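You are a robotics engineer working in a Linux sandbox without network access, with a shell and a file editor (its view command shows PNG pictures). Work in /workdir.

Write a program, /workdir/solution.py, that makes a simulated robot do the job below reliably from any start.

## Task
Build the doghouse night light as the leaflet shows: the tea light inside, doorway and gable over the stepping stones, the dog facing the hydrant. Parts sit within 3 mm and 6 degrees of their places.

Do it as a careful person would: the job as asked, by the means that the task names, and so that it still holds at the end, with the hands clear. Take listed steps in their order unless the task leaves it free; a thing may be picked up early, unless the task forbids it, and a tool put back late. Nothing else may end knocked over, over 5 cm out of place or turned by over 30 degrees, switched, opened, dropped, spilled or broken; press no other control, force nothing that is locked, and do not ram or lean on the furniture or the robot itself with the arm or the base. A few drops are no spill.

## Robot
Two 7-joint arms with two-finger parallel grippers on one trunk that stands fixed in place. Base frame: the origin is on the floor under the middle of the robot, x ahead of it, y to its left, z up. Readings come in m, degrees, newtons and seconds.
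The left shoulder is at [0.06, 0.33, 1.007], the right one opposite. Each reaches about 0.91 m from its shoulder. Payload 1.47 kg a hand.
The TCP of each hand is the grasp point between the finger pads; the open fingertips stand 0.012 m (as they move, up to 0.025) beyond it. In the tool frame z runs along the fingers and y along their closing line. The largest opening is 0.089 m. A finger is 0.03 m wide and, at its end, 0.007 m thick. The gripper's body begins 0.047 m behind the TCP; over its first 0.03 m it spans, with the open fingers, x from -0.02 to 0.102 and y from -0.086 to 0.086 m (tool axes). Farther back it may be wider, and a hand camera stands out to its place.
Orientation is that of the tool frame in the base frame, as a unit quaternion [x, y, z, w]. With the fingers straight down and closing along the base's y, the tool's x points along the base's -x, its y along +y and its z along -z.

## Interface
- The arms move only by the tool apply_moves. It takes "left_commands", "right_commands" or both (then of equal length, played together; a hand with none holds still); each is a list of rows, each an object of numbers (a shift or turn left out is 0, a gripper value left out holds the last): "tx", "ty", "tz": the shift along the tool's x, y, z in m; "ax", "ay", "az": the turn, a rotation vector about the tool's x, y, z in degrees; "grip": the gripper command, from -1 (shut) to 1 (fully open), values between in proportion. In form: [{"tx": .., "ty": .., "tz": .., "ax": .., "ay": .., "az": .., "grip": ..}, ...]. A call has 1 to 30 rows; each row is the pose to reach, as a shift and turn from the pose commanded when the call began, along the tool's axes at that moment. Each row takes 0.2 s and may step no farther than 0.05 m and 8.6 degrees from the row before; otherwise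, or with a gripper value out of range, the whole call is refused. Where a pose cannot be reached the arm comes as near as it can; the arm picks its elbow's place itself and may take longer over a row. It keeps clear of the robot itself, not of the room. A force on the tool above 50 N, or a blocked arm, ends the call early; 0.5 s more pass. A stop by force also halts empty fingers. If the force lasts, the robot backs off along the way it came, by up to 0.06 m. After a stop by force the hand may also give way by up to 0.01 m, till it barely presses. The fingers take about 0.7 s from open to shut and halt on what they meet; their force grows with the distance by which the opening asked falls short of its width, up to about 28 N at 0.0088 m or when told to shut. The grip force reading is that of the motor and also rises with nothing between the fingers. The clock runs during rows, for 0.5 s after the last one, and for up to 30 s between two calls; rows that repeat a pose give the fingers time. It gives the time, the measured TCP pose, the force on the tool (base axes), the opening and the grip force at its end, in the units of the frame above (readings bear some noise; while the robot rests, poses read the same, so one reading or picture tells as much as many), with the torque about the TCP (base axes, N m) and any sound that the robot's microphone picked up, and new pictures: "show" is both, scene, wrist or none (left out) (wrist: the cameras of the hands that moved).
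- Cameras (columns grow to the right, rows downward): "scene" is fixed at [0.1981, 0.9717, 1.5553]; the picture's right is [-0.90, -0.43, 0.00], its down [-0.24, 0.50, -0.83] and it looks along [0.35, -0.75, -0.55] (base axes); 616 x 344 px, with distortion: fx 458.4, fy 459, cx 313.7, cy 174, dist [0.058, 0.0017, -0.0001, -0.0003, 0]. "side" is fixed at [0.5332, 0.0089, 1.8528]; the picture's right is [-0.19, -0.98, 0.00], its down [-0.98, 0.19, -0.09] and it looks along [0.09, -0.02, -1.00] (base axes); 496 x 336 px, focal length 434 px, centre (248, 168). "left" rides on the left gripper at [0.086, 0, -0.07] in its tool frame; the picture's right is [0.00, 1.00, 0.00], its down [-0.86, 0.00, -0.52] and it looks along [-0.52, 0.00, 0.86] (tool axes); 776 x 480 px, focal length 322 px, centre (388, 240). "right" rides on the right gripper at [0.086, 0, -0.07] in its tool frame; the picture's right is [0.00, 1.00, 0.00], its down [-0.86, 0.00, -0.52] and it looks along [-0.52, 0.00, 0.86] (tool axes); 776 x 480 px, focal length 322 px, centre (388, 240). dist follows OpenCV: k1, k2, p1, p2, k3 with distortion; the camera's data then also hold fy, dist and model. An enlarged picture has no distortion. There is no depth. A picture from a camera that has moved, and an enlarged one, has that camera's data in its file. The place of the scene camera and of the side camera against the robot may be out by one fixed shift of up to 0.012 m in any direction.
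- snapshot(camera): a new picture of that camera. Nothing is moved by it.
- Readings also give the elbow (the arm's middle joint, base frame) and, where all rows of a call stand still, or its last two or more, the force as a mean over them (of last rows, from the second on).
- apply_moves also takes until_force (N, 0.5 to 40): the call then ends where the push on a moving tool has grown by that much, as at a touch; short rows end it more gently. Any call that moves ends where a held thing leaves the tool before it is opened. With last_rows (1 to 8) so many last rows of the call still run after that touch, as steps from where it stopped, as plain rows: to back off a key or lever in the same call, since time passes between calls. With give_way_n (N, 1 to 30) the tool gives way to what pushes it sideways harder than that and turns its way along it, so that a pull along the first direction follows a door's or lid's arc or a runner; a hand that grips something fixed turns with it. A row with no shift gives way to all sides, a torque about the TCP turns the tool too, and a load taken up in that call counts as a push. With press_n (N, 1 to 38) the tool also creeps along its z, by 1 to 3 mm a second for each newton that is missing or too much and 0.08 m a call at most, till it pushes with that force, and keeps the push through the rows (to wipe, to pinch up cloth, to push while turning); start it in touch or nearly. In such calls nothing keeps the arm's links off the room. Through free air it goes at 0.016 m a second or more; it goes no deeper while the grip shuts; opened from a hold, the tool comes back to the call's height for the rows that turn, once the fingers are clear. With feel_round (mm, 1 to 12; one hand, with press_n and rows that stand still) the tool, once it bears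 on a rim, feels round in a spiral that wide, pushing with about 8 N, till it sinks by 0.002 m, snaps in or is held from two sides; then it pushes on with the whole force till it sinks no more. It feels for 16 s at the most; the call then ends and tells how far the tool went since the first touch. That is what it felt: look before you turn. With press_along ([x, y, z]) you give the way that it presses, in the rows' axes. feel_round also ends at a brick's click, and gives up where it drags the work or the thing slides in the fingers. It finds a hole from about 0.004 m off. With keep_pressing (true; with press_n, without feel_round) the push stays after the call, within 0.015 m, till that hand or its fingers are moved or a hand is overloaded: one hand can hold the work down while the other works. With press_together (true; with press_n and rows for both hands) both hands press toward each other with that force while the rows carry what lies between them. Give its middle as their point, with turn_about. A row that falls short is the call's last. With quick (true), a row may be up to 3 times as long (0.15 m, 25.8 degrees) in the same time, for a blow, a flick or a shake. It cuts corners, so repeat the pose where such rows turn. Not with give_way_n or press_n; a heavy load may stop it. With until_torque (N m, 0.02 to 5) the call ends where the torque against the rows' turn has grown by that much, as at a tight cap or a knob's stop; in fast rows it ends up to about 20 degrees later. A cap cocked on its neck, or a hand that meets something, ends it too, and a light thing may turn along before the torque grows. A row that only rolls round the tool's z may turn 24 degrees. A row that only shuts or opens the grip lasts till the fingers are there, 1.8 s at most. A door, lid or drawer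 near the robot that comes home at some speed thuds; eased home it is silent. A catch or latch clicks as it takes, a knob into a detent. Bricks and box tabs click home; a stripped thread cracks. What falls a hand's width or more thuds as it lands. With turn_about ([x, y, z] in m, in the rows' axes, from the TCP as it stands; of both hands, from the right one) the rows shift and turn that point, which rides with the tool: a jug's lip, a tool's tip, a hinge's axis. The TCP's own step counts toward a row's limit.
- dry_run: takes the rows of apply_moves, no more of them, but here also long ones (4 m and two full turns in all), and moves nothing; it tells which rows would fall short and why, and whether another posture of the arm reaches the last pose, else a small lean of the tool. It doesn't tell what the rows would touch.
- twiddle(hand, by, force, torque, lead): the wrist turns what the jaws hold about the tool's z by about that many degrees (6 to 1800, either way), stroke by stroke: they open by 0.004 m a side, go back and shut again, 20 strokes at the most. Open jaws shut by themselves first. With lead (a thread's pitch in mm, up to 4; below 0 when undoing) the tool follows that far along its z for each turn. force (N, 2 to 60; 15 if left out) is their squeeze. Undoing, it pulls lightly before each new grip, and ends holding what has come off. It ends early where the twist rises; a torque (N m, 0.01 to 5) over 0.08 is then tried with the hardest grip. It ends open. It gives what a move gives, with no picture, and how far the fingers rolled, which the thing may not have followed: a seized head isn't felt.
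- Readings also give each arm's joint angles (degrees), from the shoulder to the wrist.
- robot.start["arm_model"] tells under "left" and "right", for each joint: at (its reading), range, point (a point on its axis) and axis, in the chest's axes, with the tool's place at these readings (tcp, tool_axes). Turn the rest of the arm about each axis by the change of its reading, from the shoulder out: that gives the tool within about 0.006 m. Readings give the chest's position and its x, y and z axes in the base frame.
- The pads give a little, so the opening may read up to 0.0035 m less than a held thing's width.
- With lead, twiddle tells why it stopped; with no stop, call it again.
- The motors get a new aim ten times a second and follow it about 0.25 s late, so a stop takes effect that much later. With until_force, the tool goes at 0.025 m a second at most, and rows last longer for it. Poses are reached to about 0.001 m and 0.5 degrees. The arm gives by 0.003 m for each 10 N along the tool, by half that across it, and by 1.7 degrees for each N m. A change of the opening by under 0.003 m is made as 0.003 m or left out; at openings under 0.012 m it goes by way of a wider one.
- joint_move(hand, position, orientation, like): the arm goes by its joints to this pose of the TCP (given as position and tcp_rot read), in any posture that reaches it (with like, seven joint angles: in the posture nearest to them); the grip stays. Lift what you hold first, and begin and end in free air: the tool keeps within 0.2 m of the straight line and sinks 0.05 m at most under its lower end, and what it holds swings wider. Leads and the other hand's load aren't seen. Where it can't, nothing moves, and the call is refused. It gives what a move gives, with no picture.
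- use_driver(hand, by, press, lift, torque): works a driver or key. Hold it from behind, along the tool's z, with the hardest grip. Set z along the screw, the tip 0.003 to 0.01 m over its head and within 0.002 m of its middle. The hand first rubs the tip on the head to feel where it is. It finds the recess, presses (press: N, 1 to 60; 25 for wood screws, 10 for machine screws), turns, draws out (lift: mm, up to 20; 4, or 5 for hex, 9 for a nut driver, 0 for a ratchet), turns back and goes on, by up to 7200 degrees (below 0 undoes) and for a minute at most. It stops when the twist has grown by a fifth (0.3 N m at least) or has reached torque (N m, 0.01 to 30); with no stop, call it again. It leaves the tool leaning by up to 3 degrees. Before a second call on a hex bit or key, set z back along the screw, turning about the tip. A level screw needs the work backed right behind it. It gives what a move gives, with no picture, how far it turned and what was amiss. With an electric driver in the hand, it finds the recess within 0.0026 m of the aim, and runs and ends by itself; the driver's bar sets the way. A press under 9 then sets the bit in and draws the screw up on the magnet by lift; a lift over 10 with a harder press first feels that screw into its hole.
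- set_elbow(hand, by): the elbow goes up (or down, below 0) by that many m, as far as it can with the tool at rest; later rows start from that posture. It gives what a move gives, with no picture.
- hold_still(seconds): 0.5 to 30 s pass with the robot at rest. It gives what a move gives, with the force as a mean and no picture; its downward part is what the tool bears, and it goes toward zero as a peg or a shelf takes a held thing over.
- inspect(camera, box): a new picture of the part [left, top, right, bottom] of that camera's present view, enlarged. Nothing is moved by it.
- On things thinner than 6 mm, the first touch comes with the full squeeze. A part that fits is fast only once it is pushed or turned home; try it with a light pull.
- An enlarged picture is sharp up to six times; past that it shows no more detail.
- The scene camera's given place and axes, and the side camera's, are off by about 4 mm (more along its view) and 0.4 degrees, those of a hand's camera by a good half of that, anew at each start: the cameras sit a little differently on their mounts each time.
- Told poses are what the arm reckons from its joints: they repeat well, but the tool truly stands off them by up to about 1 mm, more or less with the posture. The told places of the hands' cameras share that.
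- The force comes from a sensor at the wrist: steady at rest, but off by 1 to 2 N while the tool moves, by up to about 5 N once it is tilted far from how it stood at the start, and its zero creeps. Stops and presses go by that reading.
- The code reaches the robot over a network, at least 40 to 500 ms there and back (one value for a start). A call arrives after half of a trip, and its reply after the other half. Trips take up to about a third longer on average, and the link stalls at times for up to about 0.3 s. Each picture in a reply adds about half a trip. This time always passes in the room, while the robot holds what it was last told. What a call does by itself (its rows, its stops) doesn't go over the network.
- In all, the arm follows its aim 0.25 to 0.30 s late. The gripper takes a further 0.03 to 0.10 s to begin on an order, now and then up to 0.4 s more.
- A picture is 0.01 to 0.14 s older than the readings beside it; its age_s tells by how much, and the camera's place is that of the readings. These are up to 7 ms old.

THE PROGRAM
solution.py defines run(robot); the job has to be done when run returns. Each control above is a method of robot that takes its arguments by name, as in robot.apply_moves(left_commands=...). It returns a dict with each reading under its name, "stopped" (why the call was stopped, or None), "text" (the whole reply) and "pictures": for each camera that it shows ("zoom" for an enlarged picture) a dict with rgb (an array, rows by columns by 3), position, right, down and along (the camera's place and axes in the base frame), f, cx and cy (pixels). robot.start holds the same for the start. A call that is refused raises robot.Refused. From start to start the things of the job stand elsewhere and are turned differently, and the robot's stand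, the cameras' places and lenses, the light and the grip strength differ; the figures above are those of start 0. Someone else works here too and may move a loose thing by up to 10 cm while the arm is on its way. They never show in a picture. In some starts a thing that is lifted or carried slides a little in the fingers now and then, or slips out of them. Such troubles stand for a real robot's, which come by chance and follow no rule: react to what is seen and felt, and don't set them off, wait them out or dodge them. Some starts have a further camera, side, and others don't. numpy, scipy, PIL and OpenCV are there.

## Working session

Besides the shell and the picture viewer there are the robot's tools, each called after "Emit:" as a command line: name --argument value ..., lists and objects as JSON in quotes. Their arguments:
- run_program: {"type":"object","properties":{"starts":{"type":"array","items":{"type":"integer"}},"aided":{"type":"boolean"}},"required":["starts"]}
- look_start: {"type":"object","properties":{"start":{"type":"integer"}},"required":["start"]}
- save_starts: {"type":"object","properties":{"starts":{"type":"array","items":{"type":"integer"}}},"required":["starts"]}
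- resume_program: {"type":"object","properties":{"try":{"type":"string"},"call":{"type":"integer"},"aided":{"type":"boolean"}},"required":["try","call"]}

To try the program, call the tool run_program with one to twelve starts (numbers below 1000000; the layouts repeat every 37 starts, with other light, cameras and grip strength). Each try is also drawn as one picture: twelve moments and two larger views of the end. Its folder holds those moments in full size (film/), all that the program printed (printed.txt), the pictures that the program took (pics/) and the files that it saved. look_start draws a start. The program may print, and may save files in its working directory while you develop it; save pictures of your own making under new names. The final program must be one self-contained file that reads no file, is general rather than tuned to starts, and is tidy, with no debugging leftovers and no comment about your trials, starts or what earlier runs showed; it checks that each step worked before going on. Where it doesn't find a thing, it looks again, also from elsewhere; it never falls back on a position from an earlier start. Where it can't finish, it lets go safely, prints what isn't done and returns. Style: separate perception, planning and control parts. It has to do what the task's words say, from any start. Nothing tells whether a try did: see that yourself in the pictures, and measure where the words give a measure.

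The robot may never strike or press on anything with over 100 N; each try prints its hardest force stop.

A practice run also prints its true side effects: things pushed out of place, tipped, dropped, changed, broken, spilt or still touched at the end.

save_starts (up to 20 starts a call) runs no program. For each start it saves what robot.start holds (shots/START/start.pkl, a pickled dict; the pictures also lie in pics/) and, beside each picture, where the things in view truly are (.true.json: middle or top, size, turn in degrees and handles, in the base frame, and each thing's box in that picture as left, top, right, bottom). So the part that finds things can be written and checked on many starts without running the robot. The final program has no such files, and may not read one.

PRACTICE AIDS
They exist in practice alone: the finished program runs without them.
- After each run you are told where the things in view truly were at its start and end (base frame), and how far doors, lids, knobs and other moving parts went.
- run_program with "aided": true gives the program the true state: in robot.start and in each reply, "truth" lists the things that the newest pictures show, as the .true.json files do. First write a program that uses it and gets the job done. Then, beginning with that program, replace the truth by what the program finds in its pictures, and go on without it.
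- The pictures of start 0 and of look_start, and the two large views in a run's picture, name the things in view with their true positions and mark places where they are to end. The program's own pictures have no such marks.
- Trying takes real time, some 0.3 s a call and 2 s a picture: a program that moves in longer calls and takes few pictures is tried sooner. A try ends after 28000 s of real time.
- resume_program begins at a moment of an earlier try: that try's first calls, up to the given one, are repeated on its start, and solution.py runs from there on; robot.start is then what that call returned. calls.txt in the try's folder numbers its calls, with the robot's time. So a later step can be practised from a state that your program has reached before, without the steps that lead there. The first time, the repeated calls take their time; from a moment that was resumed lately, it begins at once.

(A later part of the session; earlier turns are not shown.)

```bash
cd /workdir && cat src/e_find.py
```

```text
# ======================================================================
# Perception: finding things by their colours
# ======================================================================

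# log(red / green), log(blue / green), mean log brightness, and how widely the brightness varies
PALETTE = {
    "table": (0.23, -0.38, 4.85, 0.5), "wood": (0.27, -0.43, 4.6, 0.6), "mat": (0.02, -0.01, 4.15, 0.3),
    "grass": (-0.34, -0.60, 4.5, 0.5), "leaf": (-0.55, -0.40, 3.7, 0.5), "bark": (0.45, -0.42, 3.6, 0.5),
    "white": (0.08, -0.15, 4.95, 0.4), "cream": (0.10, -0.24, 5.0, 0.4), "blue": (-0.38, 0.27, 4.5, 0.5),
    "fur": (0.56, -0.66, 4.3, 0.5), "red": (1.0, -0.18, 4.3, 0.5), "yellow": (0.24, -1.25, 4.3, 0.6),
    "flame": (0.38, -0.85, 4.5, 0.6),
}
COLOUR_NAMES = list(PALETTE)
COLOURS = np.array(list(PALETTE.values()), np.float32)
UNKNOWN = len(PALETTE)
UNLIKE = 14.0


def hues(rgb):
    logs = np.log(cv2.GaussianBlur(rgb.astype(np.float32), (0, 0), 0.7) + 6)
    return logs @ np.array([(1, 0, 1 / 3), (-1, -1, 1 / 3), (0, 1, 1 / 3)], np.float32)


def smooth(image, radius):
    return cv2.blur(image, (2 * round(radius) + 1,) * 2)


def unlikeness(hue, colour):
    """The squared distance, in standard deviations, between hues and rows of the palette."""
    width = 0.045 + 0.1 * np.hypot(colour[..., 0], colour[..., 1])
    off = (hue - colour[..., :3]) ** 2
    return (off[..., 0] + off[..., 1]) / width ** 2 + off[..., 2] / colour[..., 3] ** 2


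def visible_skin(view, body, others, most=300):
    """Pixels, palette rows and weights of points on a body's skin that show in a view."""
    s = body.shape
    index = np.arange(0, len(s.skin_point), 1 + len(s.skin_point) // most)
    points = carry(body.T, s.skin_point[index] + 0.2 * MM * s.skin_normal[index])
    facing = np.sum(unit(view.eye - points) * (s.skin_normal[index] @ body.T[:3, :3].T), 1)
    shown = np.flatnonzero(facing > 0.1)
    shown = shown[view.sees(points[shown], [body, *others])]
    colours = [COLOUR_NAMES.index(name) for name in s.skin_colour[index[shown]]]
    return view.project(points[shown])[0], np.array(colours, int), facing[shown] / len(index)


def colour_cast(views, bodies):
    """How a camera's hues differ from the palette, judged on known bodies."""
    differences = []
    for view in views:
        for body in bodies:
            pixels, colours, _ = visible_skin(view, body, [b for b in bodies if b is not body])
            if len(pixels):
                differences.append(sample(hues(view.rgb), pixels[None])[0] - COLOURS[colours, :3])
    return np.median(np.vstack(differences), 0) if differences else np.zeros(3, np.float32)


def silhouettes(view, body):
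    """Yields the outline in the picture, and the colour, of each piece of a body."""
    for corners, colour in zip(body.shape.piece_corners, body.shape.colours):
        local = carry(inverse(view.T) @ body.T, corners)
        front, back = local[local[:, 2] > 0.02], local[local[:, 2] <= 0.02]
        if len(front):
            cut = [a + (b - a) * (a[2] - 0.02) / (a[2] - b[2]) for a in front for b in back]
            local = np.vstack([front, *cut])
            pixels = view.centre + view.f * local[:, :2] / local[:, 2:]
            yield cv2.convexHull(pixels.round().astype(np.int32)), colour


class Evidence:
    """For one view: how much each pixel speaks for a colour (up to 1) or for the known scene (down to -1).

    ground: flat bodies, lowest first. standing: bodies that may hide things. blank: bodies on
    which the picture tells nothing.
    """

    def __init__(self, view, ground, standing, blank):
        self.view, self.hue = view, hues(view.rgb) - view.cast
        floor = self._paint(ground)
        front = self._paint(sorted(standing, key=lambda body: -np.linalg.norm(body.middle - view.eye)))
        self.covered = front != UNKNOWN
        self.blank = (floor == UNKNOWN) | (self._paint([*blank, *view.screens]) != UNKNOWN)
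        brightness = (40 * self.hue[..., 2]).astype(np.uint8)
        spot = np.abs(brightness - cv2.medianBlur(brightness, 61).astype(np.float32)) / 40
        self.strangeness = unlikeness(self.hue, COLOURS[floor % UNKNOWN])
        self.strangeness += (floor == COLOUR_NAMES.index("table")) * (np.maximum(spot - 0.06, 0) / 0.05) ** 2
        self.strangeness[self.covered] = np.minimum(
            self.strangeness[self.covered], unlikeness(self.hue[self.covered], COLOURS[front[self.covered]]))
        self.maps = {}

    def _paint(self, bodies):
        painting = np.full(self.hue.shape[:2], UNKNOWN, np.uint8)
        for body in bodies:
            for polygon, colour in silhouettes(self.view, body):
                cv2.fillConvexPoly(painting, polygon, COLOUR_NAMES.index(colour))
        return painting

    def of(self, colour):
        if colour not in self.maps:
            found = np.tanh(0.2 * (np.minimum(self.strangeness, UNLIKE)
                                   - np.minimum(unlikeness(self.hue, COLOURS[colour]), UNLIKE)) - 0.15)
            self.maps[colour] = np.where(self.blank | (self.covered & (found < 0.3)), 0, found).astype(np.float32)
        return self.maps[colour]

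    def grain(self):
        """For each pixel, the cosine and sine of twice its gradient's angle, times how much of an edge it is."""
        dx, dy = (cv2.Sobel(self.view.tones, cv2.CV_32F, *order) / 8 for order in ((1, 0), (0, 1)))
        size = np.sqrt(np.sum(dx * dx + dy * dy, 2))
        strength = ~self.blank / (smooth(size, 3) + 0.25) / (size + 1e-3)
        return np.dstack([np.sum(dx * dx - dy * dy, 2), np.sum(2 * dx * dy, 2)]) * strength[..., None]

    def pixels_per_metre(self, point):
        return self.view.f / max(self.view.project(point)[1], 0.1)


def poll(evidence, points, picture_of):
    """For each point, a cautious mean over the views of a picture made from the evidence and its scale."""
    votes, voters = np.zeros(len(points)), np.full(len(points), 0.7)
    for e in evidence:
        pixels = e.view.project(points)[0]
        shown = np.flatnonzero(e.view.frames(pixels))
        if len(shown):
            column, row = pixels[shown].astype(int).T
            votes[shown] += picture_of(e, e.pixels_per_metre(points[shown].mean(0)))[row, column]
            voters[shown] += 1 - 0.7 * (e.covered | e.blank)[row, column]
    return votes / voters


def likely_spots(evidence, shape, points):
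    """Yields those of the points where the views show a patch of the shape's colour and size, best first."""
    names, counts = np.unique(shape.skin_colour, return_counts=True)
    colour = COLOUR_NAMES.index(names[counts.argmax()])

    def patches(e, scale):
        found = np.maximum(e.of(colour), 0)
        return smooth(found, 0.25 * shape.radius * scale) - smooth(found, 1.2 * shape.radius * scale)

    votes = poll(evidence, points, patches)
    while votes.max() > 0.1:
        spot = points[votes.argmax()]
        votes[np.linalg.norm((points - spot)[:, :2], axis=1) < 0.9 * shape.radius] = 0
        yield spot


def find_clutter(evidence, tray, height=45.0, cell=5.0):
    """Prisms round whatever lies on the table that is unknown and larger than the kit's small parts."""
    x, y = np.meshgrid(np.arange(-190, 330, cell), np.arange(-660, 560, cell))
    cells = np.stack([x, y, np.full_like(x, TABLE_TOP + 15)], -1)
    strange = poll(evidence, carry(tray.T, cells.reshape(-1, 3) * MM),
                   lambda e, _: (e.strangeness > UNLIKE) & ~e.covered & ~e.blank).reshape(x.shape) > 0.3
    strange = cv2.morphologyEx(strange.astype(np.uint8), cv2.MORPH_OPEN, np.ones((9, 9)))
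    patches = cv2.findContours(strange, cv2.RETR_EXTERNAL, cv2.CHAIN_APPROX_SIMPLE)[0]
    outlines = [cells[patch[:, 0, 1], patch[:, 0, 0], :2] for patch in patches if cv2.contourArea(patch) > 110]
    prisms = [np.array([(x, y, TABLE_TOP + z) for x, y in line for z in (0, height)]) for line in outlines]
    return [Body(Shape([(prism, "fur")], spacing=8.0), tray.T) for prism in prisms]


@functools.lru_cache(maxsize=None)
class Template:
    """For many directions from which a shape may be seen, samples of the skin and the edges that show."""

    def __init__(self, shape, count=400, samples=90):
        rank = np.arange(count) + 0.5
        self.directions = np.array([direction(137.508 * k, np.degrees(np.arcsin(2 * k / count - 1))) for k in rank])
        self.colours, colour = np.unique([COLOUR_NAMES.index(c) for c in shape.skin_colour], return_inverse=True)
        skin, edges, areas = [], [], []
        rng = np.random.default_rng(0)
        for toward_eye in self.directions:
            eye = shape.middle + 0.4 * toward_eye
            facing = np.maximum(shape.skin_normal @ toward_eye, 0)
            drawn = rng.choice(len(facing), 2 * samples, p=facing / facing.sum())
            shown = drawn[~shape.hides(eye, shape.skin_point[drawn] + 0.2 * MM * shape.skin_normal[drawn])]
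            skin.append(np.resize(shown, samples))
            areas.append(facing.sum() * len(shown))
            front1, front2 = shape.edge_n1 @ toward_eye > 0, shape.edge_n2 @ toward_eye > 0
            worth = np.where(front1 != front2, 1.0, 0.6 * (front1 & shape.edge_is_sharp)) * shape.edge_length
            worth *= np.linalg.norm(np.cross(shape.edge_along, toward_eye), axis=1)
            drawn = rng.choice(len(worth), 3 * samples, p=worth / worth.sum())
            lifted = shape.edge_point[drawn] + 0.2 * MM * unit(shape.edge_n1[drawn] + shape.edge_n2[drawn])
            edges.append(np.resize(drawn[~shape.hides(eye, lifted)], samples))
        self.area, self.colour = np.array(areas) / np.mean(areas), colour[skin]
        ends = shape.edge_point[edges] + MM * shape.edge_along[edges]
        self.points = np.hstack([shape.skin_point[skin], shape.edge_point[edges], ends]).astype(np.float32)

    def scores(self, evidence, poses, blur):
        """For many poses, how well colours and edges agree with the views, blurred by so many metres."""
        scores = np.zeros(len(poses))
        for e in evidence:
            seen = (inverse(e.view.T) @ poses).astype(np.float32)
            side = (-np.einsum("kji,kj->ki", seen[:, :3, :3], seen[:, :3, 3]) @ self.directions.T).argmax(1)
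            local = seen[:, :3, :3] @ self.points[side].transpose(0, 2, 1) + seen[:, :3, 3:]
            pixels = local[:, :2] / np.maximum(local[:, 2:], 0.01) * np.float32(e.view.f)
            skin, edge, end = np.split(pixels + e.view.centre.astype(np.float32)[:, None], 3, axis=2)
            radius = blur * e.pixels_per_metre(poses[0, :3, 3])
            for k, colour in enumerate(self.colours):
                found = cv2.remap(smooth(e.of(colour), radius), skin[:, 0], skin[:, 1], cv2.INTER_NEAREST)
                scores += self.area[side] * np.mean(found * (self.colour[side] == k), 1)
            grain = cv2.remap(smooth(e.grain, 0.6 * radius), edge[:, 0], edge[:, 1], cv2.INTER_LINEAR)
            dx, dy = (end - edge).swapaxes(0, 1)
            agree = (grain[..., 0] * (dy * dy - dx * dx) - grain[..., 1] * 2 * dx * dy) / (dx * dx + dy * dy + 1e-6)
            scores += 1.5 * agree.mean(1)
        return scores


def climb(evidence, shape, poses, rng, rounds=7, brood=40):
    """Improves poses by random trials round each of the best; gives the last ones, best first."""
    template = Template(shape)
    poses = poses[np.argsort(-template.scores(evidence, poses, 0.05 * shape.radius))[:40]]
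    for step in 0.75 ** np.arange(rounds):
        twists = rng.normal(size=(len(poses), brood, 6)) * slack(0.08 * shape.radius, 9) * step
        twists *= rng.random(twists.shape) < 0.6
        twists[:, 0] = 0
        turns = Rotation.from_rotvec(twists[..., 3:].reshape(-1, 3)).as_matrix()
        trials = poses[:, None] @ posed(shape, turns, shape.middle + twists[..., :3].reshape(-1, 3)).reshape(
            len(poses), brood, 4, 4)
        scores = template.scores(evidence, trials.reshape(-1, 4, 4), 0.05 * shape.radius * step)
        scores = scores.reshape(len(poses), brood)
        order = np.argsort(-scores.max(1))[:max(8, int(0.75 * len(poses)))]
        poses = trials[order, scores.argmax(1)[order]]
    return poses


def posed(shape, turns, middles):
    """Poses of a shape, from their rotations and the places of its middle."""
    poses = np.tile(np.eye(4), (len(turns), 1, 1))
    poses[:, :3, :3], poses[:, :3, 3] = turns, middles - turns @ shape.middle
    return poses


def poses_about(shape, spot, levels, rng, count=5000):
    """Poses of a shape round a spot: most of them upright or on a side, on one of the levels; some anyhow."""
    sides = np.array([align(up, Z)[:3, :3] for up in (Z, Z, Z, X, -X, Y, -Y)])
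    turns = Rotation.from_rotvec(np.outer(rng.uniform(-np.pi, np.pi, count), Z)).as_matrix()
    turns = turns @ sides[rng.integers(len(sides), size=count)]
    anyhow = count // 4
    turns[:anyhow] = Rotation.from_quat(rng.normal(size=(anyhow, 4))).as_matrix()
    poses = posed(shape, turns, spot + 0.16 * shape.radius * rng.normal(size=(count, 3)))
    lowest = (turns[anyhow:, 2] @ shape.corners.T).min(1)
    poses[anyhow:, 2, 3] = rng.choice(levels, count - anyhow) - lowest
    return poses


def poses_in_jaws(tool, T, rng, count=3000):
    """Poses that a part at T may have slid to between the jaws of a tool."""
    size = rng.uniform(0.1, 1, (count, 1))
    twists = rng.normal(size=(count, 6)) * size * slack((10 * MM, 0.3 * MM, 10 * MM), (2, 20, 2))
    pads = tool @ shift(z=0.012)
    return np.array([nudge(pads, twist) for twist in twists]) @ inverse(pads) @ T


def levels_near(spot, ground):
    """The heights of the level faces of the ground round a spot."""
    heights = np.arange(0.03, -0.08, -0.5 * MM) + spot[2]
    columns = [np.column_stack([np.tile(spot[:2] + offset, (len(heights), 1)), heights])
               for offset in oval(0, 0, 0.012, corners=6)]
    return [heights[(np.min([body.distance(column) for body in ground], 0) < 0).argmax()] for column in columns]


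def colour_support(evidence, body, others):
    """The mean evidence under the skin of a body, where it shows."""
    found = total = 0.0
    for e in evidence:
        pixels, colours, weights = visible_skin(e.view, body, others)
        for colour in set(colours):
            found += weights[colours == colour] @ sample(e.of(colour), pixels[None, colours == colour])[0]
        total += weights.sum()
    return found / max(total, 1e-9)


def credit(evidence, body, others, enough=6):
    """How well the views bear out a body, from 0 to 1: by its colours, and by enough radii of its outline."""
    edges, length = edge_support([e.view for e in evidence], body, others, 0.7 * MM)
    colours = np.clip(1.5 * colour_support(evidence, body, others), -1, 1)
    return edges * (0.6 + 0.4 * colours) * min(1, length / (enough * body.shape.radius))


def clearance(body, others):
    """The least distance between a body and others; below zero where they overlap."""
    points = carry(body.T, body.shape.probes)
    return min(other.distance(points).min() for other in others)


def distinct(poses, kind):
    """Those poses that differ from the ones before them, by more than the kind's symmetry."""
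    kept = []
    for T in poses:
        gaps = [gap(T @ S, other) for S in kind.symmetries for other in kept]
        if not any(distance < 3 * MM and angle < 18 for distance, angle in gaps):
            kept.append(T)
    return kept


def best_fit(evidence, shape, starts, others, seats, reaches=(3, 2, 1.2)):
    """Fits a shape from each of several poses; gives the best credit and its body.

    A body that is in none of the seats has to rest on something, without sinking into it.
    """
    fits = []
    for T in starts:
        body = Body(shape, T)
        Fit([e.view for e in evidence], {body: slack(4 * MM, 12)}, others=others).run(reaches)
        unrest = 0 if any(seat.engages(body.T) for seat in seats) else max(abs(clearance(body, others)) - 2.5 * MM, 0)
        fits.append((credit(evidence, body, others) / (1 + (unrest / (6 * MM)) ** 2), body))
    return max(fits, key=lambda fit: fit[0])


def fit_at(evidence, kind, spot, others, seats, rng):
    """The best pose of a kind of part near a spot, and its credit."""
    shape = kind.shape
    evidence = [e for e in evidence if e.view.frames(e.view.project(spot)[0], -10)]
    evidence = sorted(evidence, key=lambda e: -e.pixels_per_metre(spot))[:6]
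    others = [o for o in others if o.distance(spot[None])[0] < 0.15]
    poses = climb(evidence, shape, poses_about(shape, spot, levels_near(spot, others), rng), rng)
    seated = [seat.T for seat in seats if np.linalg.norm(carry(seat.T, shape.middle) - spot) < shape.radius]
    body = best_fit(evidence, shape, distinct(poses, kind)[:4] + seated, others, seats, (2, 1.2, 0.8))[1]
    over = shift(*shape.middle) @ turn(X, 180) @ shift(*-shape.middle)
    starts = [body.T @ turn(Z, a) for a in kind.twirls or (0, 180)] + [body.T @ over, body.T @ turn(Z, 180) @ over]
    return best_fit(evidence, shape, starts, others, seats, (2, 1.2, 0.8, 0.6))


def fit_plate(view):
    """The base plate, from the largest green patches in a view; None if it does not show."""
    shape, rgb = plate_shape(), view.rgb.astype(np.float32) + 8
    green = (rgb[..., 1] > 1.12 * rgb[..., 0]) & (rgb[..., 1] > 1.4 * rgb[..., 2])
    green = cv2.morphologyEx(green.astype(np.uint8), cv2.MORPH_OPEN, np.ones((3, 3)))
    patches = cv2.findContours(green, cv2.RETR_EXTERNAL, cv2.CHAIN_APPROX_NONE)[0]
    fits = []
    for patch in sorted(patches, key=cv2.contourArea)[-2:]:
        rim = view.lands(patch[:, 0].astype(float), PLATE_HEIGHT - 5 * MM)[:, :2] / MM
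        (x, y), (width, length), yaw = cv2.minAreaRect(rim.astype(np.float32))
        for quarter in (1, 3) if width > length else (0, 2):
            plate = Body(shape, at(x, y, PLATE_HEIGHT / MM, yaw + 90 * quarter) @ shift(*-shape.middle[:2]))
            Fit([view], {plate: slack(0.01, (0.1, 0.1, 4))}).run((8, 6, 4, 3, 2, 1.5))
            fits.append((edge_support([view], plate, tolerance=1.2 * MM)[0], plate))
    support, plate = max(fits, key=lambda fit: fit[0], default=(0, None))
    return plate if support > 0.7 else None


def fit_leaflet(views, tray):
    """The leaflet on its stand behind the tray; None if it does not show."""
    shape, fits = leaflet_shape(), []
    for x, yaw in itertools.product((200, 235), range(-14, 15, 7)):
        leaflet = Body(shape, tray.T @ at(x, -20, TABLE_TOP + 1, yaw))
        Fit(views, {leaflet: slack((0.03, 0.03, MM), (0.1, 0.1, 5))}).run((25, 14, 8, 4, 2))
        fits.append((edge_support(views, leaflet, tolerance=2 * MM)[0], leaflet))
    support, leaflet = max(fits, key=lambda fit: fit[0])
    return leaflet if support > 0.6 else None
```

```bash
cd /workdir && cat src/f_robot.py src/g_motion.py
```

```text
# ======================================================================
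# The robot's own shape and kinematics
# ======================================================================

MAX_OPENING = 88.5 * MM
CAMERA_IN_TOOL = pose((0.086, 0, -0.07)) @ turn(Y, -31.18) @ turn(Z, 90)


def fingertip(opening):
    """How far the fingertips stand beyond the TCP: they swing on links 55 mm long."""
    return np.sqrt((55 * MM) ** 2 - (opening / 2 - 8 * MM) ** 2) - 29.5 * MM


def finger_pieces(opening_mm, swell=0.0):
    w, tip = opening_mm / 2, fingertip(opening_mm * MM) / MM
    pivot = tip - 45.5
    knee = [np.interp(w, (2, 11, 22, 44.4), v) for v in ((56, 64, 73, 87), (-39, -43, -49, -67))]
    face = [(s * (x + swell), z + swell) for s in (1, -1) for x, z in ((13, tip), (15, tip - 2), (15, tip - 43))]
    link = [(w + 19, pivot + 2), (w + 36, pivot - 11), knee, (50, -85), (w + 10, pivot - 8)]
    finger = [slab(face, (w - swell / 3, w + 7.5 + swell)),
              box(9 + swell, (w + 7, w + 14 + swell), (tip - 43, tip - 7 + swell)),
              np.vstack([box(15 + swell, (w + 1.5, w + 19 + swell), (pivot - 6, pivot + 7 + swell)),
                         box(14, (12, 27), (-76, -75))]),
              np.array([(x, y, z) for y, z in link for x in (-8 - swell, 8 + swell)])]
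    return [(piece * (1, s, 1), "mat") for s in (1, -1) for piece in finger]


@functools.lru_cache(maxsize=None)
def _hand_shape(opening_mm, as_screen):
    if as_screen:
        return Shape(finger_pieces(opening_mm, swell=1.5), spacing=20.0)
    casing = [np.vstack([box(24, 50, (-48, -46)), box(38, 50, (-150, -120))]),
              box((-60, -30), 18, (-119, -77)), box(40, (-54, 40), (-182, -150)),
              lathe((45, -290), (42, -182), corners=8),
              carry(turn(Y, -31.18), box(14, 14, (-27, 1))) + (86, 0, -70),
              np.vstack([box((36, 38), 6, (-126, -112)), box((84, 90), 6, (-92, -84))])]
    return Shape(finger_pieces(opening_mm) + [(piece, "mat") for piece in casing], spacing=5.0)


def hand_shape(opening, as_screen=False):
    """The gripper at an opening; as a screen, only its fingers, a little too large."""
    return _hand_shape(int(round(np.clip(opening, 0, MAX_OPENING) / MM)), as_screen)


class Chain:
    """Kinematics of one arm, for many postures at a time."""

    def __init__(self, model, chest):
        self.rest = np.radians(model["at"])
        self.limits = np.radians(model["range"])
        self.points = carry(chest, np.array(model["point"]))
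        self.axes = unit(np.array(model["axis"]) @ chest[:3, :3].T)
        axes = Rotation.from_matrix(np.array(model["tool_axes"]).T).as_matrix()
        self.tool = chest @ pose(model["tcp"], axes)
        self.shoulder = self.points[0]

    def forward(self, q):
        """Tool poses, and a point on each joint's axis and that axis."""
        n = len(q)
        R, t = np.tile(np.eye(3), (n, 1, 1)), np.zeros((n, 3))
        points, axes = np.empty((n, 7, 3)), np.empty((n, 7, 3))
        for j in range(7):
            points[:, j], axes[:, j] = R @ self.points[j] + t, R @ self.axes[j]
            K = np.cross(np.eye(3), self.axes[j])
            a = (q[:, j] - self.rest[j])[:, None, None]
            R = R @ (np.eye(3) + np.sin(a) * K + (1 - np.cos(a)) * (K @ K))
            t = points[:, j] - R @ self.points[j]
        T = np.tile(np.eye(4), (n, 1, 1))
        T[:, :3, :3], T[:, :3, 3] = R @ self.tool[:3, :3], R @ self.tool[:3, 3] + t
        return T, points, axes

    def solve(self, targets, near=None):
        """Postures for an array of tool poses, elbow up or near a given one, and which are met."""
        targets = np.asarray(targets)
        q = self._guess(targets) if near is None else np.tile(near, (len(targets), 1))
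        met = np.zeros(len(q), bool)
        busy = np.flatnonzero(np.linalg.norm(targets[:, :3, 3] - 0.247 * targets[:, :3, 2]
                                             - self.shoulder, axis=1) < 0.725)
        for _ in range(30):
            if not len(busy):
                break
            step, error = self._descend(q[busy], targets[busy], relax=near is None)
            q[busy] += step
            q[:, :6] = np.clip(q[:, :6], self.limits[:6, 0] + 0.1, self.limits[:6, 1] - 0.1)
            q[:, 3] = np.maximum(q[:, 3], np.radians(30))
            met[busy] = error < 0.7 * MM
            busy = busy[(error > 0.05 * MM) | (np.abs(step).max(1) > 0.01)]
        if near is None:
            q[:, 6] = (q[:, 6] + np.pi) % (2 * np.pi) - np.pi
        return q, met & (np.abs(q[:, 6]) < self.limits[6, 1] - (0.2 if near is None else 0.03))

    def spheres(self, q):
        """Centres (for each posture) and radii of spheres that cover the arm and the hand."""
        T, points, axes = self.forward(q)
        elbow, wrist, flange = points[:, 3], points[:, 4], points[:, 6]
        forearm = axes[:, 4] * np.sum((elbow - wrist) * axes[:, 4], 1, keepdims=True)
        cover = [(points[:, 0] + k * (elbow - points[:, 0]), 0.075) for k in (0, 0.33, 0.67, 1)]
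        cover += [(wrist + k * forearm, 0.06) for k in (0.8, 0.6, 0.4, 0.2)]
        cover += [(wrist, 0.075), (flange - 0.09 * T[:, :3, 2], 0.06), (flange - 0.03 * T[:, :3, 2], 0.06)]
        cover += [(T[:, :3, 3] + T[:, :3, :3] @ p, r) for p, r in (
            ((0, 0, -0.11), 0.065), ((0, 0.04, -0.055), 0.05), ((0, -0.04, -0.055), 0.05),
            ((0, 0.03, 0), 0.035), ((0, -0.03, 0), 0.035), ((0.088, 0, -0.082), 0.028))]
        return np.stack([c for c, _ in cover], 1), np.array([r for _, r in cover])

    def _guess(self, targets):
        reach = targets[:, :3, 3] - 0.2 * targets[:, :3, 2] - self.shoulder
        q = np.tile(np.radians([0.0, 15, 0, 105, 0, 60, 0]), (len(targets), 1))
        q[:, 0] = np.arctan2(reach[:, 1], reach[:, 0]) * np.sign(self.axes[0, 2])
        T, _, axes = self.forward(q)
        swing = np.cross(T[:, :3, 2], targets[:, :3, 2])
        swing = unit(swing) * np.arccos(np.clip(np.sum(T[:, :3, 2] * targets[:, :3, 2], 1), -1, 1))[:, None]
        wanted = Rotation.from_rotvec(-swing).apply(targets[:, :3, 0].copy())
        q[:, 6] = np.arctan2(np.sum(np.cross(T[:, :3, 0], wanted) * axes[:, 6], 1),
                             np.sum(T[:, :3, 0] * wanted, 1))
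        return q

    def _descend(self, q, targets, relax):
        T, points, axes = self.forward(q)
        spin = rotvec(targets[:, :3, :3] @ T[:, :3, :3].transpose(0, 2, 1))
        error = np.hstack([targets[:, :3, 3] - T[:, :3, 3], 0.3 * spin])
        J = np.concatenate([np.cross(axes, T[:, None, :3, 3] - points), 0.3 * axes], 2)
        drift = np.zeros_like(q)
        if relax:
            drift[:, 2] = -0.5 * q[:, 2]
        rest = error - np.einsum("nj,njk->nk", drift, J)
        gram = J.transpose(0, 2, 1) @ J + 1e-4 * np.eye(6)
        step = drift + (J @ np.linalg.solve(gram, rest[..., None]))[..., 0]
        step *= np.minimum(1, 0.4 / np.maximum(np.abs(step).max(1, keepdims=True), 1e-9))
        return step, np.linalg.norm(error, axis=1)


# ======================================================================
# Planning: clearance, paths and viewpoints
# ======================================================================

LINK_SPHERES = 9
SAFE_HEIGHT = PLATE_HEIGHT + 50 * MM


def pokes(a, b, margin):
    """Whether an edge or a corner of body a comes within margin of body b."""
    points = carry(inverse(b.T) @ a.T, a.shape.probes)
    points = points[np.all((points > b.shape.low - margin) & (points < b.shape.high + margin), 1)]
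    return len(points) > 0 and b.shape.distance(points).min() < margin


def collides(body, obstacles, margin):
    """Whether a body comes within margin of any of the obstacles."""
    if not obstacles:
        return False
    reach = body.distance(np.array([o.middle for o in obstacles])) - margin
    near = [o for o, r in zip(obstacles, reach) if r < o.shape.radius]
    return any(pokes(body, o, margin) or pokes(o, body, margin) for o in near)


def arms_clear(arm, q, other, other_q, margin=0.025):
    """For each posture of an arm, whether it clears all these postures of the other arm."""
    centres, radii = arm.chain.spheres(q)
    theirs, their_radii = other.chain.spheres(other_q)
    apart = np.linalg.norm(centres[:, :, None, None] - theirs, axis=-1) - their_radii - radii[:, None, None]
    return apart.min((1, 2, 3)) > margin


def off_stand(arm, q):
    """For each posture, whether the hand clears the arm's own column and the robot's stand."""
    hand = arm.chain.spheres(q)[0][:, LINK_SPHERES - 1:]
    off_column = np.linalg.norm(hand[..., :2] - arm.chain.shoulder[:2], axis=-1).min(1) > 0.17
    return off_column & ((hand[..., 0] > 0.27) | (hand[..., 2] > 0.88)).all(1)


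def links_clear(arm, q, obstacles):
    """For each posture, whether the arm's links clear the room."""
    centres, radii = arm.chain.spheres(q)
    centres, radii = centres[:, 3:LINK_SPHERES], radii[3:LINK_SPHERES]
    room = np.min([o.distance(centres.reshape(-1, 3)) for o in obstacles], 0)
    return (room.reshape(len(q), -1) > radii + 0.005).all(1) & off_stand(arm, q)


def hand_clear(arm, T, obstacles, margin, floor=0.0):
    """Whether the hand and its load, with the tool at T, keep off the obstacles and above a height."""
    bodies = [Body(hand_shape(arm.opening), T)] + ([Body(arm.load.shape, T @ arm.grasp)] if arm.load else [])
    return not any(body.bottom < floor or collides(body, obstacles, margin) for body in bodies)


def joint_line(arm, q0, q1):
    """Postures between two, so close that the hand sweeps about a centimetre from one to the next."""
    coarse = arm.chain.spheres(np.linspace(q0, q1, 9))[0]
    sweep = np.linalg.norm(np.diff(coarse, axis=0), axis=2).max(1).sum()
    return np.linspace(q0, q1, int(sweep / 0.012) + 2)


def raised_postures(arm, T, q):
    """Postures that hold the tool above T, drawn back where the arm's reach asks for it."""
    back = unit((arm.chain.shoulder - T[:3, 3]) * (1, 1, 0))
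    found = []
    for height in (0.03, 0.06, 0.11, 0.19):
        options, met = arm.chain.solve([moved(T, height * (Z + k * back)) for k in (0, 0.3, 0.7)], near=q)
        found += list(options[met][:1])
    return found


def travel_cost(q0, q1):
    """Roughly the seconds that a move between postures takes."""
    return np.linalg.norm((np.asarray(q1) - q0) * (2.2, 2.2, 1.0, 1.8, 1.3, 1.3, 1.4), axis=-1)


def plan_path(arm, goal, goal_q, obstacles, other):
    """Postures from the present one to goal_q, or None. Away from its ends the hand keeps high and wide."""
    ups, downs = raised_postures(arm, arm.T, arm.q), raised_postures(arm, goal, goal_q)
    routes = [[arm.q, *up, *via, *down, goal_q] for via in ([], [arm.home_q])
              for up in [[]] + [[q] for q in ups] for down in [[]] + [[q] for q in downs]]
    routes.sort(key=lambda route: sum(travel_cost(a, b) + 0.2 for a, b in zip(route, route[1:])))
    ends = arm.chain.spheres(np.array([arm.q, goal_q]))[0][:, LINK_SPHERES:, :2]
    apart = min(0.025, 0.9 * max(m for m in np.arange(-0.1, 0.03, 0.005)
                                 if m < -0.09 or arms_clear(arm, arm.q[None], other, other.q[None], m)[0]))
    legs = {}

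    def is_clear(q):
        if not (arms_clear(arm, q, other, other.q[None], apart) & links_clear(arm, q, obstacles)).all():
            return False
        hand = arm.chain.spheres(q)[0][:, None, LINK_SPHERES:, :2]
        aside = np.linalg.norm(hand - ends, axis=3).max(2).min(1)
        margins = np.minimum(0.3 * aside - MM, 0.02)
        floors = SAFE_HEIGHT + np.minimum(aside - 0.11, 0)
        return all(hand_clear(arm, T, obstacles, margin, floor)
                   for T, margin, floor in zip(arm.chain.forward(q)[0], margins, floors))

    def leg(a, b):
        if (id(a), id(b)) not in legs:
            q = joint_line(arm, a, b)[1:]
            legs[id(a), id(b)] = q if is_clear(q) else None
        return legs[id(a), id(b)]

    for route in routes:
        if all(leg(a, b) is not None for a, b in zip(route, route[1:])):
            return np.vstack([leg(a, b) for a, b in zip(route, route[1:])])
    return None


def strain(q):
    """How awkward postures are: near a straight wrist, a straight or folded elbow, or a joint's end."""
    q = np.degrees(q)
    over = [25 - q[:, 5], np.abs(q[:, 4]) - 55, np.abs(q[:, 6]) - 125, 48 - q[:, 3], q[:, 3] - 155]
    return np.maximum(over, 0).sum(0) / 10


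@dataclass
class Outlook:
    """A wish for a picture: of these points, from about this far and steep, from another side than before."""
    points: np.ndarray
    distance: float
    elevations: tuple
    earlier_eyes: list = field(default_factory=list)

    def merits(self, eyes, occluders):
        """For each place of a camera: how many of the points it sees, and from how new a side."""
        target = self.points.mean(0)
        rays = unit(target - eyes)
        hidden = [np.any([body.hides(eye, self.points) for body in occluders], 0).mean() for eye in eyes]
        merit = (1 - np.array(hidden)) ** 1.5 + 0.01
        for eye in self.earlier_eyes:
            merit *= 1.01 - np.exp(-np.sum(np.cross(rays, unit(target - eye)) ** 2, 1) / 0.35)
        return merit

    def framing(self, cameras):
        """For each pose of a camera: the worth of its distance, and the share of points beside the fingers."""
        local = (self.points - cameras[:, None, :3, 3]) @ cameras[:, :3, :3]
        across, down = np.moveaxis(local[..., :2] / np.maximum(local[..., 2:], 1e-3), -1, 0)
        framed = ((np.abs(across) < 1.1) & (down > -0.7) & (down < 0.16)).mean(1)
        scale = np.linalg.norm(local.mean(1), axis=1) / self.distance
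        return np.interp(scale, (0.6, 0.8, 1.0, 1.25, 1.55, 2.2), (0, 0.9, 1.0, 0.88, 0.7, 0)) * framed ** 2

    def viewpoints(self, arms, occluders):
        """Arms, tool poses and postures from which the picture can be taken, best first."""
        target = self.points.mean(0)
        rays = np.array([direction(a, e) for e in self.elevations for a in range(0, 360, 20)])
        merit = self.merits(target - self.distance * rays, occluders)
        top = merit.max()
        right = unit(np.cross(rays, Z))
        upright = np.array([pose(target, np.column_stack([r, np.cross(a, r), a])) for r, a in zip(right, rays)])
        aims = np.array([shift(z=-scale * self.distance) @ turn(Z, roll) @ turn(X, -lift)
                         for scale in (0.8, 1.0, 1.25, 1.55) for roll in range(0, 360, 45) for lift in (4, 16, 27)])
        cameras = (upright[:, None] @ aims).reshape(-1, 4, 4)
        worth = np.repeat(merit, len(aims)) * self.framing(cameras) / top
        keep = np.argsort(-worth)[:3500]
        tools, options = cameras[keep] @ inverse(CAMERA_IN_TOOL), []
        for arm in arms:
            q, met = arm.chain.solve(tools)
            score = worth[keep] - 0.04 * (travel_cost(arm.q, q) + strain(q))
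            options += [(score[i], arm, tools[i], q[i]) for i in np.flatnonzero(met & (q[:, 5] > 0.1))]
            eye = arm.camera[None, :3, 3]
            if angle_between(target - eye[0], -Z) > 82 - max(self.elevations):
                stay = self.merits(eye, occluders) * self.framing(arm.camera[None]) / top
                options.append((stay[0] + 0.03, arm, arm.T, arm.q))
        return [option[1:] for option in sorted(options, key=lambda option: -option[0]) if option[0] > -0.1]
```

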